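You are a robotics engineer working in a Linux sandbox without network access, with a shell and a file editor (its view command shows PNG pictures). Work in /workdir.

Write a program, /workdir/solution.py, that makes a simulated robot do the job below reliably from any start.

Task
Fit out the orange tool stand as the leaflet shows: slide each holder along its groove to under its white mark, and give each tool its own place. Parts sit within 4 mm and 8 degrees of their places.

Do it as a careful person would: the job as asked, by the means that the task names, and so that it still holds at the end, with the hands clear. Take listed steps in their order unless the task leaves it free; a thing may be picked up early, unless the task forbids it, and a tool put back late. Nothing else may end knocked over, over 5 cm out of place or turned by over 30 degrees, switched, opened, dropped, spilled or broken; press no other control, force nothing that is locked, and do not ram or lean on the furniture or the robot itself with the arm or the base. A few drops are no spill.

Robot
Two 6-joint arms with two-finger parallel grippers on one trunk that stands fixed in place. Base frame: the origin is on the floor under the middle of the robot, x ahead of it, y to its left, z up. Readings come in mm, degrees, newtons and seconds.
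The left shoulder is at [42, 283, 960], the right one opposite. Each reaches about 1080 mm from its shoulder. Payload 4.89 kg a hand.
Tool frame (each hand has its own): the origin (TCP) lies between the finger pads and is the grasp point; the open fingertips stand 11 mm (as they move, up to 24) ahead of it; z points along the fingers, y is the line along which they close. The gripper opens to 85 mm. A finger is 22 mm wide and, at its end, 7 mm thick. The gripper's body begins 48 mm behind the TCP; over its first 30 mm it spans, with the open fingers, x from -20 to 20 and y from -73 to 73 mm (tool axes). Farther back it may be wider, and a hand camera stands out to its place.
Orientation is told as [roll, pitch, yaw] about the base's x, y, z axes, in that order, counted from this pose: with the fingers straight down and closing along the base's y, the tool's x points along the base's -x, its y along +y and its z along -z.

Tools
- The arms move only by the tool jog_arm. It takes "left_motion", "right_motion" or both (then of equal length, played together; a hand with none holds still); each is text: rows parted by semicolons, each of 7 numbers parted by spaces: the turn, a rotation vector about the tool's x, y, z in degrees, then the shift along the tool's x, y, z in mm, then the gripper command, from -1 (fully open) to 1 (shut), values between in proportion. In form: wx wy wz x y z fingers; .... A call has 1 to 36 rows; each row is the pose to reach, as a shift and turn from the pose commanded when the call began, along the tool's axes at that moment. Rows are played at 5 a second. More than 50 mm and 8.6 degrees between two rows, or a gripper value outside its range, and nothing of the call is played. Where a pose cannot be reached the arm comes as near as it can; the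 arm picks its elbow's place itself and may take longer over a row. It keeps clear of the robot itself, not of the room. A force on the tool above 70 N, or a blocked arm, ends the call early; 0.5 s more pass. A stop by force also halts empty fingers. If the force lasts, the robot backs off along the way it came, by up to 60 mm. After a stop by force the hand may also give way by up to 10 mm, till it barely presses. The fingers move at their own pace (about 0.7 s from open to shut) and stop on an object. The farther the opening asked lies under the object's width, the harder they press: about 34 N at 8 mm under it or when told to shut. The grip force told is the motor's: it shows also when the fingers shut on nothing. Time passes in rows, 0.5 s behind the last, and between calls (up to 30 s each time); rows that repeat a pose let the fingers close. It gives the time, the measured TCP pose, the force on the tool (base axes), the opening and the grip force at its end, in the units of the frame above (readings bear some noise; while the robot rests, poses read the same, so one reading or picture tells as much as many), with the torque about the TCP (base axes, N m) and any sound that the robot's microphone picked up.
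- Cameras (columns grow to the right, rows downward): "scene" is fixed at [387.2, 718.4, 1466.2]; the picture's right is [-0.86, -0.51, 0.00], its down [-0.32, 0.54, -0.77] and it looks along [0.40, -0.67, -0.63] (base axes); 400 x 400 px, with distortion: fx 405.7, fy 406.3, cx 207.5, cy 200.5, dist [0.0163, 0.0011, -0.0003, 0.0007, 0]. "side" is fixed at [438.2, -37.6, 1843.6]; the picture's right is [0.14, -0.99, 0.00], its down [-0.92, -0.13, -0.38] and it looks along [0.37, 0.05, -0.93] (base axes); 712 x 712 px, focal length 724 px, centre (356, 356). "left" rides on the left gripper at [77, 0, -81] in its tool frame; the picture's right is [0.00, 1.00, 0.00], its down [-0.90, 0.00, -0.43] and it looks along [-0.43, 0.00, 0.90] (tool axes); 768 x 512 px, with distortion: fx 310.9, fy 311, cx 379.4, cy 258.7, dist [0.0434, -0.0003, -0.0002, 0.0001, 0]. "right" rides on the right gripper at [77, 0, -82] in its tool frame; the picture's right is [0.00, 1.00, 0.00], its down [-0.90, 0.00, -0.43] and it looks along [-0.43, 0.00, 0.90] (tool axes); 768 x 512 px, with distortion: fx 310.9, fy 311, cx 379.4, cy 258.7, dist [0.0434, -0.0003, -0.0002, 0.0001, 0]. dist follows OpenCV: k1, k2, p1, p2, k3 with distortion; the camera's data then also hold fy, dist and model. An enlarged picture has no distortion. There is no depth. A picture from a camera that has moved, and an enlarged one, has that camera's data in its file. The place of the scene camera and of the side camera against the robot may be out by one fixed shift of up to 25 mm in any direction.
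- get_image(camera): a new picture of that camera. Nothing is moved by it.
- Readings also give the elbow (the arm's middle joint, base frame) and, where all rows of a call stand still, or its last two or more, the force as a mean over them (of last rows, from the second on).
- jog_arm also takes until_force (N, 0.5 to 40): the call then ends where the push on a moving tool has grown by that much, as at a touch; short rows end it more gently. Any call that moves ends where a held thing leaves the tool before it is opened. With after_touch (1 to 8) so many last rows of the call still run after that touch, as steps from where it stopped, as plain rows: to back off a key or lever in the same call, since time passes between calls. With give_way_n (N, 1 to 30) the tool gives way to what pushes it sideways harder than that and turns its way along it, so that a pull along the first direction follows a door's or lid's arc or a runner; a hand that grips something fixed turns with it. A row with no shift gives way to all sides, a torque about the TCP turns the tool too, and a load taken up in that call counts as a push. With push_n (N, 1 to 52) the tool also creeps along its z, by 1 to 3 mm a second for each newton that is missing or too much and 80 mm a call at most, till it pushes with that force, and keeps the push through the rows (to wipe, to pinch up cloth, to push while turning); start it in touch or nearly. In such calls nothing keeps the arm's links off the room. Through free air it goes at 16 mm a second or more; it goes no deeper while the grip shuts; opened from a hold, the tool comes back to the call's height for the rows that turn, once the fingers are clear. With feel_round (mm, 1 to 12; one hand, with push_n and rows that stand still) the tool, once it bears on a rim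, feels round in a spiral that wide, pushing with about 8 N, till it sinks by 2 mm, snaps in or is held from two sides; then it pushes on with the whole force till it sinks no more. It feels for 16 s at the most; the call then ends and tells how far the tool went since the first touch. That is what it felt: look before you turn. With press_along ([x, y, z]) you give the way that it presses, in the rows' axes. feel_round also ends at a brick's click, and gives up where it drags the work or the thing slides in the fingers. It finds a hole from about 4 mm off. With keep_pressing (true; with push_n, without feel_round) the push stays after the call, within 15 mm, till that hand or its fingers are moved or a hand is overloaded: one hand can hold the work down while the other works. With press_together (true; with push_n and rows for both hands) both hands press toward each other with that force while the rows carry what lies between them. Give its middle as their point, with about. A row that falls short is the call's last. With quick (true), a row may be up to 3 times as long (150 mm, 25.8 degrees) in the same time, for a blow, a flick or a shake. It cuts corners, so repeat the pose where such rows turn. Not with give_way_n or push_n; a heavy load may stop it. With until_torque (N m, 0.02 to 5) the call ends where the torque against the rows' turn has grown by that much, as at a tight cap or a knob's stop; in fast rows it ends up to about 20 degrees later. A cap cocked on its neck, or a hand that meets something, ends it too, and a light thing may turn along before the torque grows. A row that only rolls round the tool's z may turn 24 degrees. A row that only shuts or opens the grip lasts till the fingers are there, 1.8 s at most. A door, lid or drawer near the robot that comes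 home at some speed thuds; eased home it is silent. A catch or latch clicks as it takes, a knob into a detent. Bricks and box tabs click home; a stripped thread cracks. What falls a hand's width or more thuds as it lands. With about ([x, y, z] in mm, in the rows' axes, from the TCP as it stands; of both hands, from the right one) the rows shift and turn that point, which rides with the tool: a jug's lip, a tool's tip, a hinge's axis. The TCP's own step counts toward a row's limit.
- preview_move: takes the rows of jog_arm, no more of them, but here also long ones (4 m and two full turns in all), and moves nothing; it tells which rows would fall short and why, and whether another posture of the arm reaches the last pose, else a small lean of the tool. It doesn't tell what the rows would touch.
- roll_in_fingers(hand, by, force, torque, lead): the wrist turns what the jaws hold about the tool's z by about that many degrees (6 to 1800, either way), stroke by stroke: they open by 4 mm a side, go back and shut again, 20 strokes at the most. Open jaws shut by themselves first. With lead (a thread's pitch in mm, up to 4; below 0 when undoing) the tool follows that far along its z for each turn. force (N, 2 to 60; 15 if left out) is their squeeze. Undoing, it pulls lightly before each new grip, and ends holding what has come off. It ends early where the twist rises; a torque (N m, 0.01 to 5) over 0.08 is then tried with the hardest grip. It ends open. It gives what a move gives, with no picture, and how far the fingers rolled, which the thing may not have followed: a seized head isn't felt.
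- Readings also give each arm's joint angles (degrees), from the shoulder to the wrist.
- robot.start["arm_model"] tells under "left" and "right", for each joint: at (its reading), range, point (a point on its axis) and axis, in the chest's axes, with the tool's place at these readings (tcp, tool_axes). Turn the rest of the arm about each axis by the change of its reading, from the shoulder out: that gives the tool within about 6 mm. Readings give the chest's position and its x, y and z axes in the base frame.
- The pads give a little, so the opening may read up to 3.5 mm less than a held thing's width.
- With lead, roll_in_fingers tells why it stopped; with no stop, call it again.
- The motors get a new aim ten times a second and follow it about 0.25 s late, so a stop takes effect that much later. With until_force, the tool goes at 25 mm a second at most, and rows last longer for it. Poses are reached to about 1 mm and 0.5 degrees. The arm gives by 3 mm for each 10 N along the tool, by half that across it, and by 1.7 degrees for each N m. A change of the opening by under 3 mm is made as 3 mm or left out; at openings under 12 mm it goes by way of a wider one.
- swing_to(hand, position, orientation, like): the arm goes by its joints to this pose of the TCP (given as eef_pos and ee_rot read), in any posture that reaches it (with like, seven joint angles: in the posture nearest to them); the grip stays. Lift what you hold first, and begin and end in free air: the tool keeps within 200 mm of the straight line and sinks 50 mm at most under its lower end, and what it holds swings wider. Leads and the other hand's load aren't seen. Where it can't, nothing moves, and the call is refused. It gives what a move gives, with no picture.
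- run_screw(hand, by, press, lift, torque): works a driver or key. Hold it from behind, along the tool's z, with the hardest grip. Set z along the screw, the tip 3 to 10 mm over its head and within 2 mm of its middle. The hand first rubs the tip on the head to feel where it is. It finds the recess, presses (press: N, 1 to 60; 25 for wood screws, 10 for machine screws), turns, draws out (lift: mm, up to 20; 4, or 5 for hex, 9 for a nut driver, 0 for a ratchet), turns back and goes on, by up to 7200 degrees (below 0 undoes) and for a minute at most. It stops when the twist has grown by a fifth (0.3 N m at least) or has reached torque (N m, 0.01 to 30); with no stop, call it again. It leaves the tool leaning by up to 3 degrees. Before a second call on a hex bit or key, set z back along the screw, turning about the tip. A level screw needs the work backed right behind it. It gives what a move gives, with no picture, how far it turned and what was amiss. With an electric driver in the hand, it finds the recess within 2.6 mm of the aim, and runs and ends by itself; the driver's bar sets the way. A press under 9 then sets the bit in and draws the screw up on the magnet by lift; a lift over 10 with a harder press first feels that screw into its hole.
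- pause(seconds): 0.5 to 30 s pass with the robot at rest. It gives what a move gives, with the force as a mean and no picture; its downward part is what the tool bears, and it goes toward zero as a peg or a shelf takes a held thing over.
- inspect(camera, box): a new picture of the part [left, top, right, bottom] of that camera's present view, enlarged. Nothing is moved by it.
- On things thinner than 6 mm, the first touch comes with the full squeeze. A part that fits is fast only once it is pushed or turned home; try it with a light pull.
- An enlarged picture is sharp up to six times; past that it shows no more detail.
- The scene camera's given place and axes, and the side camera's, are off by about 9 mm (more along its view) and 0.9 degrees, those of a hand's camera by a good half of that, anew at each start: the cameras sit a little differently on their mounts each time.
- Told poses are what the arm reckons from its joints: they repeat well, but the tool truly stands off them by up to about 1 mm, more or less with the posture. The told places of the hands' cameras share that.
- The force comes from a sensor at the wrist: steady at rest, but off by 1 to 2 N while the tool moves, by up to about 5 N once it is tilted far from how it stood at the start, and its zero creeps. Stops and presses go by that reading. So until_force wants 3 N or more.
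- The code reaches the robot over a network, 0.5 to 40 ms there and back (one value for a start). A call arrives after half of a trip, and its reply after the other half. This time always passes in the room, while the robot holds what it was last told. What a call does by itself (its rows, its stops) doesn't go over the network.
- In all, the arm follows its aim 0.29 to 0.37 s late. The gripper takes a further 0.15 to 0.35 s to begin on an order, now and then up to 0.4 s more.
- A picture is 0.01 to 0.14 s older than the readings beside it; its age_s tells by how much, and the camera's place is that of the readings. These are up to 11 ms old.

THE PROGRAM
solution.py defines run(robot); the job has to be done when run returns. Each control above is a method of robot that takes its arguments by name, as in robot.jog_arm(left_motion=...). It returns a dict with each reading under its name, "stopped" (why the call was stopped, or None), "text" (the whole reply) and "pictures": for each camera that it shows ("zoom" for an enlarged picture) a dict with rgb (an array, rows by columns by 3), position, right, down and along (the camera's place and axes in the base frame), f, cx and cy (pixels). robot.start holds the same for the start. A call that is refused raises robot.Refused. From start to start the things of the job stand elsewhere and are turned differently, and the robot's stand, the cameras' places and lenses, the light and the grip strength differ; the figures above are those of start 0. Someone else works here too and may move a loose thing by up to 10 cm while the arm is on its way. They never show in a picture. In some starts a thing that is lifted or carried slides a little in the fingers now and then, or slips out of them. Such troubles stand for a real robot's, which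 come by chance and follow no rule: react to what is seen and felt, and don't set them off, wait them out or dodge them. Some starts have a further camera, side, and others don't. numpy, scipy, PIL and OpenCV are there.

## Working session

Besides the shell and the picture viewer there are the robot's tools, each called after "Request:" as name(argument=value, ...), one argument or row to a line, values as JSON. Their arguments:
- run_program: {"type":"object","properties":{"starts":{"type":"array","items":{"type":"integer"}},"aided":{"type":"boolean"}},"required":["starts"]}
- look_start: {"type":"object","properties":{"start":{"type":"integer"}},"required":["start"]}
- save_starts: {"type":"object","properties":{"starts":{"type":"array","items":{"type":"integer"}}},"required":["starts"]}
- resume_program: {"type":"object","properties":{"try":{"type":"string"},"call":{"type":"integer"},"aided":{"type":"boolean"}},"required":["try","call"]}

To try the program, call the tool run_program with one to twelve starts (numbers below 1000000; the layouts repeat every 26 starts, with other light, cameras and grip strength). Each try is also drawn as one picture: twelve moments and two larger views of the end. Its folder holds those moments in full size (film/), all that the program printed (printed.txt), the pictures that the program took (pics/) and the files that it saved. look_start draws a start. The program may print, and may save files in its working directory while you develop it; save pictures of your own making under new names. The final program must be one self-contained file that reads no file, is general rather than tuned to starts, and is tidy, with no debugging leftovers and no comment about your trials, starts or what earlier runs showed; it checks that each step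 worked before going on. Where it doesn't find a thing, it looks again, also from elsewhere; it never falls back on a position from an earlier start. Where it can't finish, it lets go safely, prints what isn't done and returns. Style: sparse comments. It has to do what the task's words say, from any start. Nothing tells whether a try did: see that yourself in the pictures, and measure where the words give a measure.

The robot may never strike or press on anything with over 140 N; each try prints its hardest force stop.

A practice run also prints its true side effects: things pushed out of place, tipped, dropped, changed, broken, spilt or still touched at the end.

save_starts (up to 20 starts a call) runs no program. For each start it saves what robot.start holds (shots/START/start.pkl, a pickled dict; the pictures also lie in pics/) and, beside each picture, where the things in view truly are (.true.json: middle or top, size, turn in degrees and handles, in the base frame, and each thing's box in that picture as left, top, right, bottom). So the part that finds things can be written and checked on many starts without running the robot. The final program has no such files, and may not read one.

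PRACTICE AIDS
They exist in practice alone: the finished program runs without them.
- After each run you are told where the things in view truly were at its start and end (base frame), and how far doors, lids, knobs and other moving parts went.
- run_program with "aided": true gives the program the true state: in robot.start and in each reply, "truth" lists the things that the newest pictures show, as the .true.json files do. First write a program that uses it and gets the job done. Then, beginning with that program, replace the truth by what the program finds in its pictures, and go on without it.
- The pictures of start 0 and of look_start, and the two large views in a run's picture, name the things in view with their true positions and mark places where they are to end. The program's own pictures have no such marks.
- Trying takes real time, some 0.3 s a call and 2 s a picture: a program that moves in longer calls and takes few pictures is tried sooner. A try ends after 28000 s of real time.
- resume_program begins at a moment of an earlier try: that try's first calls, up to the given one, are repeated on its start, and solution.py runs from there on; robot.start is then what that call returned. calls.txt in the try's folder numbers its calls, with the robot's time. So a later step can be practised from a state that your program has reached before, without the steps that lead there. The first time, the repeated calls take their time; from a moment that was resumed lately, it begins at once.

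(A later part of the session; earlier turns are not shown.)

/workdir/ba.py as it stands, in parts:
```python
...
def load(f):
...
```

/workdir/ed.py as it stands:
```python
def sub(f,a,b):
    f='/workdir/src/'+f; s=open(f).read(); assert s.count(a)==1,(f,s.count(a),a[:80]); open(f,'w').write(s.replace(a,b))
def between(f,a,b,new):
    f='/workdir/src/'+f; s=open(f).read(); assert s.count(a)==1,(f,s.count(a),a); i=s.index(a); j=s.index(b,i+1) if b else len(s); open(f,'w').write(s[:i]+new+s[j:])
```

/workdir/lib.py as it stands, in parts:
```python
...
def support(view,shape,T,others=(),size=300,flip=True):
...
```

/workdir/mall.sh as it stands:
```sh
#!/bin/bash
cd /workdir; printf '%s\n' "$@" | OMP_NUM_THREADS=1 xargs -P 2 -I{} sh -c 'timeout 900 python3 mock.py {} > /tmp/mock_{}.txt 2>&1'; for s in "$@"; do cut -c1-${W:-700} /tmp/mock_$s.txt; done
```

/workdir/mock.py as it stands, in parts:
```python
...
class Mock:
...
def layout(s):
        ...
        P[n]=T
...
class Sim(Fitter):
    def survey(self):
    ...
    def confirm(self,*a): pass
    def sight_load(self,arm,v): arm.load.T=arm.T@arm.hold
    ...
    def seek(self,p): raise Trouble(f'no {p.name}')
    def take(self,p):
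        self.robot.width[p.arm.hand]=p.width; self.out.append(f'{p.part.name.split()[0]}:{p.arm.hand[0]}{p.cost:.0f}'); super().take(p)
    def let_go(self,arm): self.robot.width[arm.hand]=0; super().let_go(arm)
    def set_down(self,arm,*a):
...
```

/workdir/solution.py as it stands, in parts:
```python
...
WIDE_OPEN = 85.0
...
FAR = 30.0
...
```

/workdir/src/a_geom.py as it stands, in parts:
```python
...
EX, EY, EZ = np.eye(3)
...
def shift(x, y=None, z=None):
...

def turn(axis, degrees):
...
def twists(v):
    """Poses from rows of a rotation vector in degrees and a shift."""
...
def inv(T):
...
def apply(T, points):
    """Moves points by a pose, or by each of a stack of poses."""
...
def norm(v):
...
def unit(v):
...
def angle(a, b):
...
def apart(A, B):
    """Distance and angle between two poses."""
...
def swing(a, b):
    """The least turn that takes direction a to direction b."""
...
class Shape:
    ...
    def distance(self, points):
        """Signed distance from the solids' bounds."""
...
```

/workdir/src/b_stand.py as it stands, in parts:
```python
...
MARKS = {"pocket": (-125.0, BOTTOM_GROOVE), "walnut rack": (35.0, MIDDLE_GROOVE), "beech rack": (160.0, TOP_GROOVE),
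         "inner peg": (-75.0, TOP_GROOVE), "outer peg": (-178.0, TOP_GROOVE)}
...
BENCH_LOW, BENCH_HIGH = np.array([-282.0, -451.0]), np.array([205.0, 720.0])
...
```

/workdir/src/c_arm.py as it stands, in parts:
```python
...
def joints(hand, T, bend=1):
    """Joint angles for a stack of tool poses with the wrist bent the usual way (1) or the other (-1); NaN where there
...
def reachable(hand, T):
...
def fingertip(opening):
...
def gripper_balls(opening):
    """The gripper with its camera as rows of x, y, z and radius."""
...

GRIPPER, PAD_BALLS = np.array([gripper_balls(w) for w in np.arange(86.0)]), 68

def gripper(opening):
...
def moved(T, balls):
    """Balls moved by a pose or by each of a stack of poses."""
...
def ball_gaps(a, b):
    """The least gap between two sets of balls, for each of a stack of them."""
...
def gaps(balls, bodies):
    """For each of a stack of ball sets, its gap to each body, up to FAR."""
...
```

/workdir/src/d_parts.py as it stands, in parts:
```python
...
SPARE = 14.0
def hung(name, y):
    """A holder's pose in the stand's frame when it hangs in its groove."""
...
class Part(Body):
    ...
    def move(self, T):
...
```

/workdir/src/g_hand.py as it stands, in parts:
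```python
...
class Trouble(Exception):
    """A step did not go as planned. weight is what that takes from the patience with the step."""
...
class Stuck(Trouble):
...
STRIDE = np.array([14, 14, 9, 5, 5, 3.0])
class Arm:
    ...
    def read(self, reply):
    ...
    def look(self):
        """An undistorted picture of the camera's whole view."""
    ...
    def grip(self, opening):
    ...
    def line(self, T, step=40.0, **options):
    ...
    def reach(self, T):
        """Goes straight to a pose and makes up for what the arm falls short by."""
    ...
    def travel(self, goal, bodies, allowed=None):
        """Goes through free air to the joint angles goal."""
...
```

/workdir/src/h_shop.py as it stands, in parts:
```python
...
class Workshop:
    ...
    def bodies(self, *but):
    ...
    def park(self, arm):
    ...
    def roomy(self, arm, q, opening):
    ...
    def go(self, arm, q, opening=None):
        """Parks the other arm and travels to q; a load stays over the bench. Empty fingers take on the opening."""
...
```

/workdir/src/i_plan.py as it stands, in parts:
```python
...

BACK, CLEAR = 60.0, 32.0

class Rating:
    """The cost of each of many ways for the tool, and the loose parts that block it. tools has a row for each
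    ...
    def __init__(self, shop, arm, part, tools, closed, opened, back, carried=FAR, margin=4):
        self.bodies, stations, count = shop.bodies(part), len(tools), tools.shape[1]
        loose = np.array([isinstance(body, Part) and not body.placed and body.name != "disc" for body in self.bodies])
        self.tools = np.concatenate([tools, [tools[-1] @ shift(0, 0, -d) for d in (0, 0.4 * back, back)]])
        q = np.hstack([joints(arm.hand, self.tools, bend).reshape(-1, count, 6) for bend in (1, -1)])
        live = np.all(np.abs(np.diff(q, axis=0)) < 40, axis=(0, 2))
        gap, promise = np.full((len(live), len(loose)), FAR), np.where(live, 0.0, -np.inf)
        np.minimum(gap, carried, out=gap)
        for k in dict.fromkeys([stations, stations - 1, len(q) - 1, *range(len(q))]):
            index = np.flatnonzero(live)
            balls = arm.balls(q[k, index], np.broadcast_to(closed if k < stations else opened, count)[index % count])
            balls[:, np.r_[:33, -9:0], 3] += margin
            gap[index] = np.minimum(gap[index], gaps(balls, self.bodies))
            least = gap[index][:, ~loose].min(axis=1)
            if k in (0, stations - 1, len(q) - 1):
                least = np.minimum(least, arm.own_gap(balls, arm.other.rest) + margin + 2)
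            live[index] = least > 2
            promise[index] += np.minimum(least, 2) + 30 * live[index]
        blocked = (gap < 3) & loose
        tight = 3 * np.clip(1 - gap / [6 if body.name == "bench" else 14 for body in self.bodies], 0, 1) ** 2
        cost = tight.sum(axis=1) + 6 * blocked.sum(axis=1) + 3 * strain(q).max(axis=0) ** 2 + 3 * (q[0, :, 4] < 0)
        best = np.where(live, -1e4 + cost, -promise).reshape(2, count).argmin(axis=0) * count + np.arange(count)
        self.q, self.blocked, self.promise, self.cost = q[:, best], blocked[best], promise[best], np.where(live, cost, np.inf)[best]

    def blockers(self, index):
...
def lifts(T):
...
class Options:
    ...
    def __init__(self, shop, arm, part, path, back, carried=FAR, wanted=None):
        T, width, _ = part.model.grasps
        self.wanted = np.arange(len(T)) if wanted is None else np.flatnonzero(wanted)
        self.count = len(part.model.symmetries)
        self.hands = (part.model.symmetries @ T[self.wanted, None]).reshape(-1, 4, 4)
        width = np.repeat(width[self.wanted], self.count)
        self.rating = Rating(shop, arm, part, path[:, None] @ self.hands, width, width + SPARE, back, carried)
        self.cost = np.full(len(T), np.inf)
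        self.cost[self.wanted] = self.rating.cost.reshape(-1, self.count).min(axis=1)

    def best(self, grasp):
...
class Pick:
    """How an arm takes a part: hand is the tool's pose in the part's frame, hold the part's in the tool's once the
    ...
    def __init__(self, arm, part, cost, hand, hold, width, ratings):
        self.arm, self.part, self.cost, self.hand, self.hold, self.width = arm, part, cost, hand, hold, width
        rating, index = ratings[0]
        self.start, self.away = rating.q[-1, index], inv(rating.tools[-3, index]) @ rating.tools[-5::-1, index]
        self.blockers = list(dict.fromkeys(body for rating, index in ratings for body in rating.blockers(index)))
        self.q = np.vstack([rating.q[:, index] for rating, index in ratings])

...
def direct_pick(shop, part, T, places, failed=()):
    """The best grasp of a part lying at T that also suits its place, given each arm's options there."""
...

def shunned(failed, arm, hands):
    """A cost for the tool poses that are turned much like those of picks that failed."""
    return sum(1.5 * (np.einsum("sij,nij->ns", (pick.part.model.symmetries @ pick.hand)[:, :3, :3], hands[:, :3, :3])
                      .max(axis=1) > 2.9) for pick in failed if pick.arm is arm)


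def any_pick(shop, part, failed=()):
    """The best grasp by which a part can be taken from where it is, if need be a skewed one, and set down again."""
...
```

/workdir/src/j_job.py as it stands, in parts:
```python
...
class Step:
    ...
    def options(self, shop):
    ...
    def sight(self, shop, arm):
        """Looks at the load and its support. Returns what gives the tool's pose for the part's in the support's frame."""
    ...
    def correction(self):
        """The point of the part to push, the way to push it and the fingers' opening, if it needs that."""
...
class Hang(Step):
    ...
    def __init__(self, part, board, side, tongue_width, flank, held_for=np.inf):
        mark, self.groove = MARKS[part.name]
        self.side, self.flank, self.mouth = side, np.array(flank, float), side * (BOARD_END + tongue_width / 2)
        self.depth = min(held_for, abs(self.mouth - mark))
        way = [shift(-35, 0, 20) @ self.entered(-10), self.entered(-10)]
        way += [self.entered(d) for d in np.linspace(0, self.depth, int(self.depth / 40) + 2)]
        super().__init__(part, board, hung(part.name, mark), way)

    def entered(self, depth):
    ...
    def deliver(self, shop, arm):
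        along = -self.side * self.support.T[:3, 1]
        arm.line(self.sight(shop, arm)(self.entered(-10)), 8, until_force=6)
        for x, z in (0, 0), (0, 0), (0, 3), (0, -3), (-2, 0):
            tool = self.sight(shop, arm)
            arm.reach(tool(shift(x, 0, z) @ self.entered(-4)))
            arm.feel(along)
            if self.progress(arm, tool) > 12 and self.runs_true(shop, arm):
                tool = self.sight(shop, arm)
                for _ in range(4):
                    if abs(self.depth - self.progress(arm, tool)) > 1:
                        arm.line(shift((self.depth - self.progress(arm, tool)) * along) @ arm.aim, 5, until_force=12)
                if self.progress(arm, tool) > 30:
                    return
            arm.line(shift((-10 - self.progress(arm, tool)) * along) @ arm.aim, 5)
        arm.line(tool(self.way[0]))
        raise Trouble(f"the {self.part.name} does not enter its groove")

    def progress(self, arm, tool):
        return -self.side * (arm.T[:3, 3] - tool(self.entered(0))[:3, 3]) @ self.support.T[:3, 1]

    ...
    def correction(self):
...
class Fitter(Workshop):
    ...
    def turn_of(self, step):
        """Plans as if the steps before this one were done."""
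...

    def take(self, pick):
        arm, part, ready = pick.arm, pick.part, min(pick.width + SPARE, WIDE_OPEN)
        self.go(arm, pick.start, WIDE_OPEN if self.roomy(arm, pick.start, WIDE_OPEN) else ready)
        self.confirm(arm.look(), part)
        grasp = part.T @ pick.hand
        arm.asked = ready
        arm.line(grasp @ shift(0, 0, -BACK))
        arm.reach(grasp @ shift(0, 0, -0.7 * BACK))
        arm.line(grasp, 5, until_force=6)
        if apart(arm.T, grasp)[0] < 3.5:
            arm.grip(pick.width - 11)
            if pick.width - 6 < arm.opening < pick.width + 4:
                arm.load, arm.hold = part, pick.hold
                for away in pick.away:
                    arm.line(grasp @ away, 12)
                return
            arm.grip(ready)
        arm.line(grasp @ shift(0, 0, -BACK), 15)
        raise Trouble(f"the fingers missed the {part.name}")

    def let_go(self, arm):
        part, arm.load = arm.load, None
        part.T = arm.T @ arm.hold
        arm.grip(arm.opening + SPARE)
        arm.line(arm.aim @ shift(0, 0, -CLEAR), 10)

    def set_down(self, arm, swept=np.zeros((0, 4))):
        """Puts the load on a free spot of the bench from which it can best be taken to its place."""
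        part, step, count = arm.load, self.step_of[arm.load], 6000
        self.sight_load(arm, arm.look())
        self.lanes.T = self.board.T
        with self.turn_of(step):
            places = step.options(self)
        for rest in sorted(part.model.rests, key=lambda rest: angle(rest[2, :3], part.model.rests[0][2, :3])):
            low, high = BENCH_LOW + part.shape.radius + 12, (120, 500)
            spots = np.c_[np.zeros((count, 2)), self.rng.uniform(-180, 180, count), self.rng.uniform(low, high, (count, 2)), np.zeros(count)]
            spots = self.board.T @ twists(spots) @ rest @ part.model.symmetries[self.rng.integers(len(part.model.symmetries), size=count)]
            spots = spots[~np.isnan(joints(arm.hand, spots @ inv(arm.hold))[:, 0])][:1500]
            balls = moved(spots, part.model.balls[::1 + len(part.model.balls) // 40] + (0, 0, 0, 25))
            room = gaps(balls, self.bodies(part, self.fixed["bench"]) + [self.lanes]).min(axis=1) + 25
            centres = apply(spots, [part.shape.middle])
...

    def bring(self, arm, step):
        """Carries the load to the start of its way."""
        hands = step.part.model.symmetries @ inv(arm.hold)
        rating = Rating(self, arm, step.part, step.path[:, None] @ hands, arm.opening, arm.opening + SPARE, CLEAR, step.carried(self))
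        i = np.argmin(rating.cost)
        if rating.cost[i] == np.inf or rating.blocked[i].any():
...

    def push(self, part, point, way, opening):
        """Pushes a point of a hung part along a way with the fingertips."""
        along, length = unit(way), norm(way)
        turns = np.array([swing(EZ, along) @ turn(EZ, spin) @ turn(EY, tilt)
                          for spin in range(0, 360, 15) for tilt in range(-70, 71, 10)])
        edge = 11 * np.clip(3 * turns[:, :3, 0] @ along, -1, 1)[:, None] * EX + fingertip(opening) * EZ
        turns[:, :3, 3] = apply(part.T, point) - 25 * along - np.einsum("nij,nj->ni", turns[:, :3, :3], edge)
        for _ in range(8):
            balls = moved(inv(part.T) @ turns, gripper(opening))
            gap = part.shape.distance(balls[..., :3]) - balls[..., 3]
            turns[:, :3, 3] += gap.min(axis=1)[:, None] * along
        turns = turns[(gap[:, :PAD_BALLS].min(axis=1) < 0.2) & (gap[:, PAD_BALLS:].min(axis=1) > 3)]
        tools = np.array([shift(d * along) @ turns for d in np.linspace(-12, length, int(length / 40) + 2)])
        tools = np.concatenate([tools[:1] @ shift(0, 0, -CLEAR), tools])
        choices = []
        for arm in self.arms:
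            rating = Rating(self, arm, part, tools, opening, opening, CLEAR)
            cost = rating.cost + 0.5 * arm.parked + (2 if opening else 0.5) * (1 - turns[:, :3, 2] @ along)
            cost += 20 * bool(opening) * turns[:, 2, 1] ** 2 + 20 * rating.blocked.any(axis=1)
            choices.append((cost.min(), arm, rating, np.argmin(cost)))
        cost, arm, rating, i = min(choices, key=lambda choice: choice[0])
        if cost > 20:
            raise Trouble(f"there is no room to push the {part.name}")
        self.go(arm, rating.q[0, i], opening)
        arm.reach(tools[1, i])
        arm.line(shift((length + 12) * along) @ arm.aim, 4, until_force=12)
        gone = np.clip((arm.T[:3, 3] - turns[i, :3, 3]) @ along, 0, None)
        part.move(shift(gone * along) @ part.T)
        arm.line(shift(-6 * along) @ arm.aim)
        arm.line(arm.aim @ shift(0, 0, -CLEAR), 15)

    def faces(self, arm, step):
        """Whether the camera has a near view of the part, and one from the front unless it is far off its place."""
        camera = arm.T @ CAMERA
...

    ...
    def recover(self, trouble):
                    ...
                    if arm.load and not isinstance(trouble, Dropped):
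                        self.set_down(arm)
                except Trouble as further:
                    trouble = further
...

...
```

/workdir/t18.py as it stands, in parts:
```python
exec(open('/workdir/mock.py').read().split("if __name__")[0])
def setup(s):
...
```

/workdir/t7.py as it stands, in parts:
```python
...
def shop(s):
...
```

```bash
cd /workdir; cat >> src/i_plan.py <<'E'


def hand_gaps(hand, opening, hands, widths):
    """How far a hand that lets go and draws back keeps from each of other hands that come to take hold."""
    def swept(width):
        return np.concatenate([gripper(width + SPARE)[..., ::2, :], gripper(width)[..., 1::2, :],
                               moved(shift(0, 0, -40), gripper(width + SPARE)[..., 1::2, :])], axis=-2)

    mine = moved(hand, swept(opening))
    return np.array([(cdist(balls[:, :3], mine[:, :3]) - balls[:, 3:] - mine[:, 3]).min() for balls in moved(hands, swept(widths))])


def handover(shop, giver, places):
    """Where the giver holds its load out, how the other arm takes it, and whether that suits the load's place.
    If it does not, it lets the giver take the load back in a way that does."""
    taker, part, rng = giver.other, giver.load, shop.rng
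    grasps, width, own = part.model.grasps
    back, onward = (own + places[shop.arms.index(arm)].cost for arm in (giver, taker))
    k = np.unique(np.r_[np.argsort(onward)[:100], rng.integers(len(grasps), size=500)])
    hands = part.model.symmetries[rng.integers(len(part.model.symmetries), size=len(k))] @ grasps[k]

    def crowding(hand, opening):
        gap = hand_gaps(hand, opening, hands, width[k])
        return np.where(gap > 5, 4 * np.clip(1 - gap / 30, 0, 1), np.inf)

    cost = np.min([onward[k]] + [own[k] + 20 + back[j] + crowding(grasps[j], width[j]) for j in np.argsort(back)[:24:4]], axis=0)
    cost += crowding(inv(giver.hold), giver.opening)
    if cost.min() == np.inf:
        raise Trouble(f"the {part.name} cannot be passed from hand to hand")
    chance = np.exp(-cost + cost.min())
    i = rng.choice(len(k), 40000, p=chance / chance.sum())
    T = shop.board.T @ twists(np.c_[Rotation.random(len(i), random_state=rng).as_rotvec(degrees=True),
                                    rng.uniform((*BENCH_LOW + 50, 100), (0, 500, 400), (len(i), 3))])
    keep = np.flatnonzero(reachable(giver.hand, T @ inv(giver.hold)) & reachable(taker.hand, T @ hands[i]))[:1500]
    i, T = i[keep], T[keep]
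    giving = Rating(shop, giver, part, (T @ inv(giver.hold))[None], giver.opening, giver.opening + SPARE, APART, margin=15,
                    carried=gaps(moved(T, part.model.balls + (0, 0, 0, 20)), shop.bodies(part)))
    taking = Rating(shop, taker, part, (T @ hands[i])[None], width[k[i]], width[k[i]] + SPARE, APART, margin=15)
    a, b = (arm.balls(rating.q[0], WIDE_OPEN)[:, np.r_[:33, -9:0]] for arm, rating in ((giver, giving), (taker, taking)))
    free = np.minimum(ball_gaps(a[:, :33], b), ball_gaps(a, b[:, :33])) > 60
    cost = cost[i] + giving.cost + taking.cost + T[:, 2, 3] / 100 + norm((giving.q[0] - giver.q) * STRIDE) / 1000
    cost = np.where(free & ~giving.blocked.any(axis=1) & ~taking.blocked.any(axis=1), cost, np.inf)
    if cost.min(initial=np.inf) == np.inf:
        raise Trouble(f"there is no room to pass the {part.name} from hand to hand")
    n = np.argmin(cost)
    return giving.q[0, n], Pick(taker, part, cost[n], hands[i[n]], inv(hands[i[n]]), width[k[i[n]]], [(taking, n)]), onward[k[i[n]]] < np.inf
E
python3 - <<'E'
from ed import *
sub('i_plan.py','BACK, CLEAR = 60.0, 32.0','CLEAR, BACK, APART = 32.0, 60.0, 100.0')
between('j_job.py','    def take(self, pick):','    def bring(self','''    def take(self, pick):
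        arm = pick.arm
        try:
            self.go(arm, pick.start, WIDE_OPEN if self.roomy(arm, pick.start, WIDE_OPEN) else pick.ready)
            self.confirm(arm.look(), pick.part)
            self.grasp(pick)
        except Trouble as trouble:
            if not isinstance(trouble, Moved):
                self.step_of[pick.part].failed.append(pick)
            raise

    def grasp(self, pick):
        arm, part = pick.arm, pick.part
        grasp, arm.asked = part.T @ pick.hand, pick.ready
        arm.line(grasp @ shift(0, 0, -BACK))
        arm.reach(grasp @ shift(0, 0, -0.7 * BACK))
        arm.line(grasp, 5, until_force=6)
        if apart(arm.T, grasp)[0] < 3.5:
            arm.grip(pick.width - 11)
            if pick.width - 6 < arm.opening < pick.width + 4:
                arm.load, arm.hold = part, pick.hold
                for away in pick.away:
                    arm.line(grasp @ away, 12)
                return
            arm.grip(pick.ready)
        arm.line(grasp @ shift(0, 0, -BACK), 15)
        raise Trouble(f"the fingers missed the {part.name}")

    def let_go(self, arm, back=CLEAR):
        part, arm.load = arm.load, None
        part.T = arm.T @ arm.hold
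        arm.grip(arm.opening + SPARE)
        arm.line(arm.aim @ shift(0, 0, -back), back / 3)

    def free_spot(self, arm, swept=np.zeros((0, 4))):
        """A free spot of the bench for the load, best one from which it can be taken to its place: the load's pose
        there, the joint angles above it and whether it is such a one. None if there is no spot."""
        part, step, count = arm.load, self.step_of[arm.load], 6000
        self.sight_load(arm, arm.look())
        self.lanes.T = self.board.T
        with self.turn_of(step):
            places = step.options(self)
        for rest in sorted(part.model.rests, key=lambda rest: angle(rest[2, :3], part.model.rests[0][2, :3])):
            low, high = BENCH_LOW + part.shape.radius + 12, (120, 500)
            spots = np.c_[np.zeros((count, 2)), self.rng.uniform(-180, 180, count), self.rng.uniform(low, high, (count, 2)), np.zeros(count)]
            spots = self.board.T @ twists(spots) @ rest @ part.model.symmetries[self.rng.integers(len(part.model.symmetries), size=count)]
            spots = spots[~np.isnan(joints(arm.hand, spots @ inv(arm.hold))[:, 0])][:1500]
            balls = moved(spots, part.model.balls[::1 + len(part.model.balls) // 40] + (0, 0, 0, 25))
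            room = gaps(balls, self.bodies(part, self.fixed["bench"]) + [self.lanes]).min(axis=1) + 25
            centres = apply(spots, [part.shape.middle])
            low = swept[swept[:, 2] - swept[:, 3] < self.board.T[2, 3] + 100]
            room = np.minimum(room, np.min(norm(centres - low[:, :3]) - low[:, 3], axis=1, initial=200) - part.shape.radius + 5)
            spots, room = spots[room > 10], room[room > 10]
            rating = Rating(self, arm, part, lifts(spots) @ inv(arm.hold), arm.opening, arm.opening + SPARE, CLEAR)
            cost = rating.cost + 3 * (1 - room / 55) ** 2 + 20 * rating.blocked.any(axis=1)
            best = []
            for i in np.argsort(cost + self.rng.uniform(0, 1, len(cost)))[:24]:
                if cost[i] < 20:
                    with self.turn_of(step):
                        onward = direct_pick(self, part, spots[i], places)
                    best.append((onward is None, cost[i] + (onward.cost if onward else 0), i))
            if best:
                useless, _, i = min(best)
                return spots[i], rating.q[0, i], not useless

    def set_down(self, arm, spot):
        if spot is None:
            raise Trouble(f"there is no room to put the {arm.load.name} down")
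        part, (T, above, _) = arm.load, spot
        self.go(arm, above)
        self.sight_load(arm, arm.look())
        seat = T @ inv(arm.hold)
        arm.line(shift(0, 0, 7) @ seat, 5, until_force=5)
        arm.line(shift(0, 0, -2) @ seat, 0.6, until_force=3)
        self.let_go(arm)
        part.T = T

    def hand_over(self, giver, places):
        """Passes the load to the other hand, and back if need be. Returns the arm that holds it as its place needs."""
        for _ in range(3):
            q, pick, suits = handover(self, giver, places)
            self.go(giver, q)
            self.sight_load(giver, giver.look())
            pick.arm.asked = pick.ready
            pick.arm.travel(pick.start, self.bodies())
            self.grasp(pick)
            self.let_go(giver, APART)
            self.park(giver)
            giver = pick.arm
            self.sight_load(giver, giver.look())
            if suits:
                break
        return giver

    def move_aside(self, part, swept, depth=0):
        pick = any_pick(self, part, self.step_of[part].failed)
        if pick is None or depth > 2:
            raise Stuck(f"the {part.name} is in the way")
        if pick.blockers:
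            return self.move_aside(pick.blockers[0], np.vstack([swept, pick.swept]), depth + 1)
        self.take(pick)
        self.set_down(pick.arm, self.free_spot(pick.arm, swept))

    def fetch(self, step):
        """Takes the step's part in a way that suits its place, after moving it or what is in the way if need be."""
        for _ in range(8):
            for part in self.parts.values():
                if part.T is None and (part is step.part or part.last_seen is not None):
                    self.seek(part)
            places = step.options(self)
            if min(place.cost.min() for place in places) == np.inf:
                break
            direct = direct_pick(self, step.part, step.part.T, places, step.failed)
            pick = direct or any_pick(self, step.part, step.failed)
            if pick is None:
                raise Stuck(f"the {step.part.name} is out of reach")
            if pick.blockers:
                self.move_aside(pick.blockers[0], pick.swept)
                continue
            self.take(pick)
            if direct:
                return pick.arm
            spot = self.free_spot(pick.arm)
            if spot is None or not spot[-1]:
                return self.hand_over(pick.arm, places)
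            self.set_down(pick.arm, spot)
        raise Stuck(f"there is no way to take the {step.part.name} to its place")

''')
sub('j_job.py','''                        self.set_down(arm)
''','''                        self.set_down(arm, self.free_spot(arm))
''')
sub('i_plan.py','''        rating, index = ratings[0]
''','''        rating, index = ratings[0]
        self.ready = min(width + SPARE, WIDE_OPEN)
''')
sub('i_plan.py','''joints(arm.hand, self.tools, bend).reshape(-1, count, 6)''','''joints(arm.hand, self.tools, bend).reshape(stations + 3, count, 6)''')
s=open('/workdir/mock.py').read()
s=s.replace("""    def take(self,p):
        self.robot.width[p.arm.hand]=p.width; self.out.append(f'{p.part.name.split()[0]}:{p.arm.hand[0]}{p.cost:.0f}'); super().take(p)
    def let_go(self,arm): self.robot.width[arm.hand]=0; super().let_go(arm)""","""    def grasp(self,p):
        self.robot.width[p.arm.hand]=p.width; self.out.append(f'{"H" if p.arm.other.load else p.part.name.split()[0]}:{p.arm.hand[0]}{p.cost:.0f}{"f" if p.arm.q[4]<0 else ""}'); super().grasp(p)
    def let_go(self,arm,*a):
        self.robot.width[arm.hand]=0; super().let_go(arm,*a)
        if arm.q[4]<0: self.out.append('f')""")
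open('/workdir/mock.py','w').write(s)
E
time ./mall.sh 13 15 18 24 25
```

```text
13 22s sim234 calls119 pocket:r3 >[-213 -355] cork:r1 >[  67 -395] pocket:r3 cork:r3 walnut:l3 push gold:l3 black:l5 silver:l4 beech:l1  LEFT ['red tool', 'green tool', 'blue tool', 'tape', 'disc', 'beech rack', 'inner peg', 'outer peg']
Traceback (most recent call last):
  File "/workdir/mock.py", line 70, in <module>
    for s in map(int,sys.argv[1:]): simulate(*layout(s),s)
                                    ~~~~~~~~^^^^^^^^^^^^^^
  File "/workdir/mock.py", line 64, in simulate
    try: w.fit_out()
         ~~~~~~~~~^^
  File "/workdir/src/j_job.py", line 461, in fit_out
    self.work(step)
    ~~~~~~~~~^^^^^^
  File "/workdir/src/j_job.py", line 449, in work
    self.do(step)
    ~~~~~~~^^^^^^
  File "/workdir/src/j_job.py", line 416, in do
    arm = self.fetch(step)
  File "/workdir/src/j_job.py", line 332, in fetch
    return self.hand_over(pick.arm, places)
           ~~~~~~~~~~~~~~^^^^^^^^^^^^^^^^^^
  File "/workdir/src/j_job.py", line 288, in hand_over
    q, pick, suits = handover(self, giver, places)
                     ~~~~~~~~^^^^^^^^^^^^^^^^^^^^^
  File "/workdir/src/i_plan.py", line 175, in handover
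    giving = Rating(shop, giver, part, (T @ inv(giver.hold))[None], giver.opening, giver.opening + SPARE, APART, margin=15,
  File "/workdir/src/i_plan.py", line 19, in __init__
    np.minimum(gap, carried, out=gap)
    ~~~~~~~~~~^^^^^^^^^^^^^^^^^^^^^^^
ValueError: operands could not be broadcast together with shapes (3000,24) (1500,24) (3000,24) 
15 10s sim77 calls38 pocket:l6 cork:l2 walnut:l1  LEFT ['red tool', 'green tool', 'blue tool', 'tape', 'disc', 'gold centre', 'walnut rack', 'beech rack', 'black centre', 'silver centre', 'inner peg', 'outer peg']
Traceback (most recent call last):
  File "/workdir/mock.py", line 70, in <module>
    for s in map(int,sys.argv[1:]): simulate(*layout(s),s)
                                    ~~~~~~~~^^^^^^^^^^^^^^
  File "/workdir/mock.py", line 64, in simulate
    try: w.fit_out()
         ~~~~~~~~~^^
  File "/workdir/src/j_job.py", line 461, in fit_out
    self.work(step)
    ~~~~~~~~~^^^^^^
  File "/workdir/src/j_job.py", line 449, in work
    self.do(step)
    ~~~~~~~^^^^^^
  File "/workdir/src/j_job.py", line 416, in do
    arm = self.fetch(step)
  File "/workdir/src/j_job.py", line 332, in fetch
    return self.hand_over(pick.arm, places)
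           ~~~~~~~~~~~~~~^^^^^^^^^^^^^^^^^^
  File "/workdir/src/j_job.py", line 288, in hand_over
    q, pick, suits = handover(self, giver, places)
                     ~~~~~~~~^^^^^^^^^^^^^^^^^^^^^
  File "/workdir/src/i_plan.py", line 175, in handover
    giving = Rating(shop, giver, part, (T @ inv(giver.hold))[None], giver.opening, giver.opening + SPARE, APART, margin=15,
  File "/workdir/src/i_plan.py", line 19, in __init__
    np.minimum(gap, carried, out=gap)
    ~~~~~~~~~~^^^^^^^^^^^^^^^^^^^^^^^
ValueError: operands could not be broadcast together with shapes (3000,24) (1500,24) (3000,24) 
18 17s sim98 calls48 cork:l1 >[-216 -237] pocket:l5 cork:l2 walnut:l1  LEFT ['red tool', 'green tool', 'blue tool', 'tape', 'disc', 'gold centre', 'walnut rack', 'beech rack', 'black centre', 'silver centre', 'inner peg', 'outer peg']
Traceback (most recent call last):
  File "/workdir/mock.py", line 70, in <module>
    for s in map(int,sys.argv[1:]): simulate(*layout(s),s)
                                    ~~~~~~~~^^^^^^^^^^^^^^
  File "/workdir/mock.py", line 64, in simulate
    try: w.fit_out()
         ~~~~~~~~~^^
  File "/workdir/src/j_job.py", line 461, in fit_out
    self.work(step)
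    ~~~~~~~~~^^^^^^
  File "/workdir/src/j_job.py", line 449, in work
    self.do(step)
    ~~~~~~~^^^^^^
  File "/workdir/src/j_job.py", line 416, in do
    arm = self.fetch(step)
  File "/workdir/src/j_job.py", line 332, in fetch
    return self.hand_over(pick.arm, places)
           ~~~~~~~~~~~~~~^^^^^^^^^^^^^^^^^^
  File "/workdir/src/j_job.py", line 288, in hand_over
    q, pick, suits = handover(self, giver, places)
                     ~~~~~~~~^^^^^^^^^^^^^^^^^^^^^
  File "/workdir/src/i_plan.py", line 175, in handover
    giving = Rating(shop, giver, part, (T @ inv(giver.hold))[None], giver.opening, giver.opening + SPARE, APART, margin=15,
  File "/workdir/src/i_plan.py", line 19, in __init__
    np.minimum(gap, carried, out=gap)
    ~~~~~~~~~~^^^^^^^^^^^^^^^^^^^^^^^
ValueError: operands could not be broadcast together with shapes (3000,24) (1500,24) (3000,24) 
24 20s sim78 calls37 pocket:r5 cork:r3 ?walnut rack is out of reach? ?walnut rack is out of reach? beech:r1  LEFT ['red tool', 'green tool', 'blue tool', 'tape', 'disc', 'gold centre', 'walnut rack', 'beech rack', 'black centre', 'silver centre', 'inner peg', 'outer peg']
Traceback (most recent call last):
  File "/workdir/mock.py", line 70, in <module>
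    for s in map(int,sys.argv[1:]): simulate(*layout(s),s)
                                    ~~~~~~~~^^^^^^^^^^^^^^
  File "/workdir/mock.py", line 64, in simulate
    try: w.fit_out()
         ~~~~~~~~~^^
  File "/workdir/src/j_job.py", line 461, in fit_out
    self.work(step)
    ~~~~~~~~~^^^^^^
  File "/workdir/src/j_job.py", line 449, in work
    self.do(step)
    ~~~~~~~^^^^^^
  File "/workdir/src/j_job.py", line 416, in do
    arm = self.fetch(step)
  File "/workdir/src/j_job.py", line 332, in fetch
    return self.hand_over(pick.arm, places)
           ~~~~~~~~~~~~~~^^^^^^^^^^^^^^^^^^
  File "/workdir/src/j_job.py", line 288, in hand_over
    q, pick, suits = handover(self, giver, places)
                     ~~~~~~~~^^^^^^^^^^^^^^^^^^^^^
  File "/workdir/src/i_plan.py", line 175, in handover
    giving = Rating(shop, giver, part, (T @ inv(giver.hold))[None], giver.opening, giver.opening + SPARE, APART, margin=15,
  File "/workdir/src/i_plan.py", line 19, in __init__
    np.minimum(gap, carried, out=gap)
    ~~~~~~~~~~^^^^^^^^^^^^^^^^^^^^^^^
ValueError: operands could not be broadcast together with shapes (3000,24) (1500,24) (3000,24) 
25 13s sim106 calls51 cork:l1 >[-222 -223] pocket:l3 cork:l2 walnut:r1  LEFT ['red tool', 'green tool', 'blue tool', 'tape', 'disc', 'gold centre', 'walnut rack', 'beech rack', 'black centre', 'silver centre', 'inner peg', 'outer peg']
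Traceback (most recent call last):
  File "/workdir/mock.py", line 70, in <module>
    for s in map(int,sys.argv[1:]): simulate(*layout(s),s)
                                    ~~~~~~~~^^^^^^^^^^^^^^
  File "/workdir/mock.py", line 64, in simulate
    try: w.fit_out()
         ~~~~~~~~~^^
  File "/workdir/src/j_job.py", line 461, in fit_out
    self.work(step)
    ~~~~~~~~~^^^^^^
  File "/workdir/src/j_job.py", line 449, in work
    self.do(step)
    ~~~~~~~^^^^^^
  File "/workdir/src/j_job.py", line 416, in do
    arm = self.fetch(step)
  File "/workdir/src/j_job.py", line 332, in fetch
    return self.hand_over(pick.arm, places)
           ~~~~~~~~~~~~~~^^^^^^^^^^^^^^^^^^
  File "/workdir/src/j_job.py", line 288, in hand_over
    q, pick, suits = handover(self, giver, places)
                     ~~~~~~~~^^^^^^^^^^^^^^^^^^^^^
  File "/workdir/src/i_plan.py", line 175, in handover
    giving = Rating(shop, giver, part, (T @ inv(giver.hold))[None], giver.opening, giver.opening + SPARE, APART, margin=15,
  File "/workdir/src/i_plan.py", line 19, in __init__
    np.minimum(gap, carried, out=gap)
    ~~~~~~~~~~^^^^^^^^^^^^^^^^^^^^^^^
ValueError: operands could not be broadcast together with shapes (3000,24) (1500,24) (3000,24) 
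real	0m43.683s
user	1m22.399s
sys	0m2.005s
```

```bash
cd /workdir; python3 - <<'E'
from ed import *
sub('i_plan.py','''        gap, promise = np.full((len(live), len(loose)), FAR), np.where(live, 0.0, -np.inf)
        np.minimum(gap, carried, out=gap)
''','''        gap, promise = np.tile(np.broadcast_to(carried, (count, len(loose))), (2, 1)), np.where(live, 0.0, -np.inf)
''')
E
cat > mall.sh <<'E'
#!/bin/bash
cd /workdir; printf '%s\n' "$@" | OMP_NUM_THREADS=1 xargs -P 2 -I{} sh -c 'timeout 900 python3 mock.py {} > /tmp/mock_{}.txt 2>&1'; for s in "$@"; do (head -1 /tmp/mock_$s.txt; tail -n +2 /tmp/mock_$s.txt | tail -4) | cut -c1-${W:-700}; done
E
time ./mall.sh 13 15 18 24 25
```

```text
13 1s sim0 calls0   LEFT ['red tool', 'green tool', 'blue tool', 'tape', 'disc', 'gold centre', 'walnut rack', 'pocket', 'beech rack', 'cork block', 'black centre', 'silver centre', 'inner peg', 'outer peg']
  File "/workdir/src/i_plan.py", line 23, in __init__
    gap[index] = np.minimum(gap[index], gaps(balls, self.bodies))
    ~~~^^^^^^^
ValueError: assignment destination is read-only
15 1s sim0 calls0   LEFT ['red tool', 'green tool', 'blue tool', 'tape', 'disc', 'gold centre', 'walnut rack', 'pocket', 'beech rack', 'cork block', 'black centre', 'silver centre', 'inner peg', 'outer peg']
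  File "/workdir/src/i_plan.py", line 23, in __init__
    gap[index] = np.minimum(gap[index], gaps(balls, self.bodies))
    ~~~^^^^^^^
ValueError: assignment destination is read-only
18 1s sim0 calls0   LEFT ['red tool', 'green tool', 'blue tool', 'tape', 'disc', 'gold centre', 'walnut rack', 'pocket', 'beech rack', 'cork block', 'black centre', 'silver centre', 'inner peg', 'outer peg']
  File "/workdir/src/i_plan.py", line 23, in __init__
    gap[index] = np.minimum(gap[index], gaps(balls, self.bodies))
    ~~~^^^^^^^
ValueError: assignment destination is read-only
24 1s sim0 calls0   LEFT ['red tool', 'green tool', 'blue tool', 'tape', 'disc', 'gold centre', 'walnut rack', 'pocket', 'beech rack', 'cork block', 'black centre', 'silver centre', 'inner peg', 'outer peg']
  File "/workdir/src/i_plan.py", line 23, in __init__
    gap[index] = np.minimum(gap[index], gaps(balls, self.bodies))
    ~~~^^^^^^^
ValueError: assignment destination is read-only
25 1s sim0 calls0   LEFT ['red tool', 'green tool', 'blue tool', 'tape', 'disc', 'gold centre', 'walnut rack', 'pocket', 'beech rack', 'cork block', 'black centre', 'silver centre', 'inner peg', 'outer peg']
  File "/workdir/src/i_plan.py", line 23, in __init__
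    gap[index] = np.minimum(gap[index], gaps(balls, self.bodies))
    ~~~^^^^^^^
ValueError: assignment destination is read-only
real	0m5.010s
user	0m7.922s
sys	0m0.502s
```

```bash
cd /workdir; python3 - <<'E'
from ed import *
sub('i_plan.py','np.tile(np.broadcast_to(carried, (count, len(loose))), (2, 1))','np.tile(np.full((count, len(loose)), carried), (2, 1))')
E
time ./mall.sh 13 15 18 24 25
```

```text
13 32s sim508 calls253 pocket:r3 >[-213 -355] cork:r1 >[  67 -395] pocket:r3 cork:r3 walnut:l3 push gold:l3 black:l5 silver:l4 beech:l1 H:r15 f push blue:l2 green:l4 red:l5 inner:r5 outer:r5 tape:r2 disc:r4 push  LEFT []
15 60s sim439 calls214 pocket:l6 cork:l2 walnut:l1 H:r50 H:l25 ?walnut rack is held the wrong way? >[-207 -349] silver:r1 >[-226  146] walnut:l7 f ?e is no room to push the walnut rack? ?e is no room to push the walnut rack? ?e is no room to push the walnut rack? ?e is no room to push the walnut rack? ?e is no room to push the walnut rack? ?gold centre is out of reach? ?gold centre is out of reach? black:r3 ?e is no way to take the silver centr? ?e is no way to take the silver centr? beech:r5 H:l22 f ?e is no room to push the beech rack? ?e is no room to push the beech rack? ?e is no room to push the beech rack? ?e is no room to push the beech rack? ?e is no room to push the beech rack? ?e i
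18 62s sim554 calls267 cork:l1 >[-216 -237] pocket:l5 cork:l2 walnut:l1 H:r41 H:l16 f push gold:l2 black:l7 silver:l4 beech:l1 H:r34 H:l12 push blue:l2 green:l4 red:l4 inner:l4 outer:l4 tape:l2 disc:l2 push  LEFT []
24 124s sim647 calls326 pocket:r5 cork:r3 ?walnut rack is out of reach? ?walnut rack is out of reach? beech:r1 H:l34 H:r13 ?e is no room to push the beech rack? ?e is no room to push the beech rack? ?e is no room to push the beech rack? ?e is no room to push the beech rack? ?e is no room to push the beech rack? ?e is no room to push the beech rack? blue:r2 silver:r1 >[-165  314] green:r5 red:r2 ?red tool cannot be passed from hand ? >[-195  200] red:r2 ?red tool cannot be passed from hand ? >[-198   90] red:r1 ?red tool cannot be passed from hand ? >[-178  137] red:r2 ?red tool cannot be passed from hand ? >[-196  136] red:r1 ?red tool cannot be passed from hand ? >[-205   77] red:r2 ?red to
25 67s sim449 calls219 cork:l1 >[-222 -223] pocket:l3 cork:l2 walnut:r1 H:l36 H:r16 f ?e is no room to push the walnut rack? ?e is no room to push the walnut rack? ?e is no room to push the walnut rack? ?e is no room to push the walnut rack? ?e is no room to push the walnut rack? ?e is no room to push the walnut rack? gold:r6 >[-199 -224] gold:r2 ?e is no way to take the black centre? ?e is no way to take the black centre? silver:r4 beech:r4 H:l42 H:r18 f ?e is no room to push the beech rack? ?e is no room to push the beech rack? ?e is no room to push the beech rack? ?e is no room to push the beech rack? ?e is no room to push the beech rack? ?e is no room to push the beech rack? ?e is no way
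real	3m5.813s
user	5m36.294s
sys	0m7.425s
```

```bash
cd /workdir; python3 - <<'E'
from ed import *
sub('j_job.py','for tilt in range(-70, 71, 10)])','for tilt in range(-100, 101, 10)])')
E
cat > t21.py <<'E'
exec(open('/workdir/t18.py').read().split("if __name__")[0])
for s in map(int,sys.argv[1:]):
    w=setup(s); out=[]
    for step in w.steps:
        if not isinstance(step,Hang): continue
        with w.turn_of(step):
            keep=step.part.T; mark=MARKS[step.part.name][0]
            for y in ([210] if 'rack' in step.part.name else [])+[mark+3,mark-3]:
                step.part.T=w.B@hung(step.part.name,y); step.part.placed=True
                try: w.push(step.part,*step.correction()); a=min(w.arms,key=lambda a:a.parked); r=f"{a.hand[0]}{'f'*int(a.q[4]<0)}{angle(a.T[:3,2],w.B[:3,1]*np.sign(mark-y)):.0f}"
                except Trouble as e: r='NO'+str(e)[9:14]
                out.append(f'{step.part.name[:3]}{y-mark:+.0f}:{r}')
            step.part.T=keep; step.part.placed=False
    print(s,' '.join(out))
E
python3 t21.py 15 18 24 25 13 0
```

```text
Traceback (most recent call last):
  File "/workdir/t21.py", line 1, in <module>
    exec(open('/workdir/t18.py').read().split("if __name__")[0])
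    ~~~~^^^^^^^^^^^^^^^^^^^^^^^^^^^^^^^^^^^^^^^^^^^^^^^^^^^^^^^^
  File "<string>", line 1
    exec(open('/workdir/mock.py').read().split("
                                               ^
SyntaxError: unterminated string literal (detected at line 1)
```

```bash
cd /workdir; cat > su.py <<'E'
exec(open('/workdir/mock.py').read().split("if __"+"name__")[0])
def setup(s):
    B,P=layout(s); r=Mock(s); w=Sim(r); w.robot=r; w.B,w.P,w.out=B,P,[]; w.survey(); return w
E
sed -i "1s/.*/exec(open('\/workdir\/su.py').read())/" t21.py; python3 t21.py 15 18 24 25 13 0
```

```text
15 poc+3:NOno ro poc-3:r60 wal+175:NOno ro wal+3:NOno ro wal-3:l60 bee+50:NOno ro bee+3:NOno ro bee-3:l60 inn+3:l60 inn-3:l70 out+3:r70 out-3:l70
18 poc+3:l50 poc-3:l60 wal+175:l60 wal+3:l60 wal-3:l60 bee+50:l60 bee+3:l60 bee-3:l60 inn+3:l60 inn-3:l70 out+3:l70 out-3:l70
24 poc+3:NOno ro poc-3:NOno ro wal+175:NOno ro wal+3:r60 wal-3:r60 bee+50:NOno ro bee+3:NOno ro bee-3:r60 inn+3:r60 inn-3:r70 out+3:r60 out-3:r70
25 poc+3:r60 poc-3:l60 wal+175:NOno ro wal+3:r60 wal-3:r60 bee+50:NOno ro bee+3:NOno ro bee-3:r60 inn+3:r60 inn-3:l70 out+3:r60 out-3:l70
13 poc+3:NOno ro poc-3:r60 wal+175:l60 wal+3:l60 wal-3:r60 bee+50:l60 bee+3:l60 bee-3:l60 inn+3:l70 inn-3:r70 out+3:r70 out-3:r70
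0 poc+3:r60 poc-3:NOno ro wal+175:l60 wal+3:l60 wal-3:l60 bee+50:l60 bee+3:l60 bee-3:l60 inn+3:l70 inn-3:l70 out+3:l70 out-3:r70
```

```bash
cd /workdir; python3 - <<'E'
from ed import *
sub('c_arm.py','GRIPPER, PAD_BALLS = np.array([gripper_balls(w) for w in np.arange(86.0)]), 68','GRIPPER, FINGER_BALLS = np.array([gripper_balls(w) for w in np.arange(86.0)]), 104')
between('j_job.py','    def push(self','    def faces(self','''    def push(self, part, point, way, opening):
        """Pushes a point of a hung part along a way with the fingertips, or clears the room for that."""
        along, length = unit(way), norm(way)
        turns = np.array([swing(EZ, along) @ turn(EZ, spin) @ turn(EY, tilt)
                          for spin in range(0, 360, 10) for tilt in range(-100, 101, 10)])
        edge = 11 * np.clip(3 * turns[:, :3, 0] @ along, -1, 1)[:, None] * EX + fingertip(opening) * EZ
        turns[:, :3, 3] = apply(part.T, point) - 25 * along - np.einsum("nij,nj->ni", turns[:, :3, :3], edge)
        for _ in range(8):
            balls = moved(inv(part.T) @ turns, gripper(opening))
            gap = part.shape.distance(balls[..., :3]) - balls[..., 3]
            turns[:, :3, 3] += gap.min(axis=1)[:, None] * along
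        turns = turns[(gap[:, :FINGER_BALLS].min(axis=1) < 0.2) & (gap[:, FINGER_BALLS:].min(axis=1) > 2)]
        tools = np.array([shift(d * along) @ turns for d in np.linspace(-12, length, int(length / 40) + 2)])
        tools = np.concatenate([tools[:1] @ shift(0, 0, -CLEAR), tools])
        slant, choices = 1 - turns[:, :3, 2] @ along, []
        for arm in self.arms:
            rating = Rating(self, arm, part, tools, opening, opening, CLEAR)
            cost = rating.cost + 0.5 * arm.parked + (2 * slant + 20 * turns[:, 2, 1] ** 2 if opening else slant ** 2)
            choices.append((cost.min(), arm, rating, np.argmin(cost)))
        cost, arm, rating, i = min(choices, key=lambda choice: choice[0])
        if cost == np.inf:
            return
        if rating.blockers(i):
            return self.move_aside(rating.blockers(i)[0], arm.balls(rating.q[:, i], opening).reshape(-1, 4))
        self.go(arm, rating.q[0, i], opening)
        arm.reach(tools[1, i])
        arm.line(shift((length + 12) * along) @ arm.aim, 4, until_force=12)
        gone = np.clip((arm.T[:3, 3] - turns[i, :3, 3]) @ along, 0, None)
        part.move(shift(gone * along) @ part.T)
        arm.line(shift(-6 * along) @ arm.aim)
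        arm.line(arm.aim @ shift(0, 0, -CLEAR), 15)

''')
s=open('/workdir/t21.py').read()
s=s.replace("try: w.push(step.part,*step.correction());","try: n=w.robot.calls; w.move_aside=lambda p,*a: (_ for _ in ()).throw(Trouble('123456789'+p.name)); w.push(step.part,*step.correction()); (n<w.robot.calls or (_ for _ in ()).throw(Trouble('')));")
open('/workdir/t21.py','w').write(s)
E
python3 t21.py 15 18 24 25 13 0
```

```text
15 poc+3:NOblack poc-3:l70 wal+175:NO wal+3:l80 wal-3:l70 bee+50:NO bee+3:r100 bee-3:r80 inn+3:r70 inn-3:r70 out+3:r70 out-3:r70
18 poc+3:l80 poc-3:l70 wal+175:l70 wal+3:l70 wal-3:l70 bee+50:l70 bee+3:l70 bee-3:l80 inn+3:l70 inn-3:l70 out+3:l70 out-3:l70
24 poc+3:NOinner poc-3:r80 wal+175:r80 wal+3:r70 wal-3:r70 bee+50:r80 bee+3:r80 bee-3:r80 inn+3:r70 inn-3:r70 out+3:r70 out-3:r70
25 poc+3:r70 poc-3:r90 wal+175:r90 wal+3:r70 wal-3:r70 bee+50:r100 bee+3:r90 bee-3:r80 inn+3:r70 inn-3:r70 out+3:r60 out-3:l70
13 poc+3:NOsilve poc-3:r70 wal+175:l70 wal+3:l70 wal-3:l90 bee+50:l70 bee+3:l70 bee-3:l80 inn+3:l70 inn-3:r70 out+3:r70 out-3:r70
0 poc+3:l90 poc-3:r70 wal+175:l70 wal+3:l70 wal-3:l70 bee+50:l70 bee+3:l70 bee-3:l80 inn+3:l70 inn-3:l70 out+3:l70 out-3:l90
```

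```bash
cd /workdir; python3 - <<'E'
from ed import *
sub('i_plan.py','''        self.cost = np.full(len(T), np.inf)
        self.cost[self.wanted] = self.rating.cost.reshape(-1, self.count).min(axis=1)
''','''        self.cost, self.clear_cost = np.full((2, len(T)), np.inf)
        self.cost[self.wanted] = self.rating.cost.reshape(-1, self.count).min(axis=1)
        self.clear_cost[self.wanted] = np.where(self.rating.blocked.any(axis=1), np.inf, self.rating.cost).reshape(-1, self.count).min(axis=1)
''')
sub('i_plan.py','own + places[shop.arms.index(arm)].cost for','own + places[shop.arms.index(arm)].clear_cost for')
sub('i_plan.py','''def shunned(''','''def best_place(shop, part, places):
    """The best way to hold a part at its place, as a pick that stands for no more than that."""
    _, width, own = part.model.grasps
    arm, place = min(zip(shop.arms, places), key=lambda pair: np.min(own + pair[1].cost))
    k = np.argmin(own + place.cost)
    i = place.best(k)
    return Pick(arm, part, own[k] + place.cost[k], place.hands[i], inv(place.hands[i]), width[k], [(place.rating, i)])


def shunned(''')
sub('j_job.py','''            if pick.blockers:
                self.move_aside(pick.blockers[0], pick.swept)
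                continue
''','''            hindered = pick if direct or pick.blockers else best_place(self, step.part, places)
            if hindered.blockers:
                self.move_aside(hindered.blockers[0], hindered.swept)
                continue
''')
sub('j_job.py','''        self.depth = min(held_for, abs(self.mouth - mark))
''','''        self.length = abs(self.mouth - mark)
        self.depth = min(held_for, self.length)
''')
sub('j_job.py','''                tool = self.sight(shop, arm)
                for _ in range(4):
                    if abs(self.depth - self.progress(arm, tool)) > 1:
                        arm.line(shift((self.depth - self.progress(arm, tool)) * along) @ arm.aim, 5, until_force=12)
''','''                tool, depth = self.sight(shop, arm), self.held_depth(shop, arm)
                for _ in range(4):
                    if abs(depth - self.progress(arm, tool)) > 1:
                        arm.line(shift((depth - self.progress(arm, tool)) * along) @ arm.aim, 5, until_force=12)
''')
sub('j_job.py','''    def progress(self''','''    def held_depth(self, shop, arm):
        """How far the hand goes with the holder: all the way if it is free to."""
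        path = self.support.T @ np.array([self.entered(d) for d in np.linspace(self.depth, self.length, 6)])
        rating = Rating(shop, arm, self.part, (path @ inv(arm.hold))[:, None], arm.opening, arm.opening + SPARE, CLEAR)
        free = rating.cost[0] < np.inf and not rating.blocked.any() and rating.q[0, 0, 4] * arm.q[4] > 0
        return self.length if free else self.depth

    def progress(self''')
E
time ./mall.sh 15 24 25 1
```

```text
15 81s sim428 calls204 pocket:l6 cork:l2 silver:r1 >[-222 -229] walnut:l2 H:r42 H:l16 f push push push push ?walnut rack is 175 mm and 0 degrees ? push push push push ?walnut rack is 175 mm and 0 degrees ? push push push push ?walnut rack is 175 mm and 0 degrees ? push push push push ?walnut rack is 175 mm and 0 degrees ? push push push push ?walnut rack is 175 mm and 0 degrees ? push push push push ?walnut rack is 175 mm and 0 degrees ? ?gold centre is out of reach? ?gold centre is out of reach? black:r3 ?e is no way to take the silver centr? ?e is no way to take the silver centr? beech:r4 H:l18 f blue:l2 ?e is no way to take the green tool t? ?e is no way to take the green tool t? ?e is no
24 45s sim369 calls179 pocket:r5 cork:r3 ?walnut rack is out of reach? ?walnut rack is out of reach? beech:r1 H:l34 H:r13 blue:r2 silver:r1 >[-165  314] green:r5 red:r5 inner:r4 outer:r4 tape:r2 disc:r2 push ?e is no way to take the walnut rack ? ?e is no way to take the walnut rack ? !! there is no way to take the walnut rack to its place.  LEFT ['gold centre', 'walnut rack', 'black centre', 'silver centre']
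25 98s sim805 calls387 cork:l1 >[-222 -223] pocket:l3 cork:l2 walnut:r1 H:l36 H:r16 f gold:r6 >[-199 -224] gold:r2 black:r5 silver:r5 beech:r4 H:l37 H:r15 push blue:r2 green:r2 ?green tool cannot be passed from han? >[-180 -279] green:l2 ?green tool cannot be passed from han? >[-234 -264] green:l2 ?green tool cannot be passed from han? >[-194 -361] green:l2 ?green tool cannot be passed from han? >[-232 -273] green:l2 ?green tool cannot be passed from han? >[-213 -244] green:l2 ?green tool cannot be passed from han? >[-213 -317] red:r4 inner:r4 outer:r4 tape:r3 disc:r2 push green:l2 ?green tool cannot be passed from han? >[-193  -29] green:r1 H:l39 H:r16  LEFT []
1 33s sim451 calls225 cork:r1 >[-165 -269] pocket:r3 cork:r2 walnut:l3 push gold:l2 black:l5 ?silver centre is out of reach? ?silver centre is out of reach? beech:l2 H:r32 H:l12 blue:l3 green:l4 red:l4 inner:r5 outer:r5 tape:r2 disc:r4 push ?e is no way to take the silver centr? ?e is no way to take the silver centr? !! there is no way to take the silver centre to its place.  LEFT ['silver centre']
real	2m25.071s
user	4m12.345s
sys	0m5.017s
```

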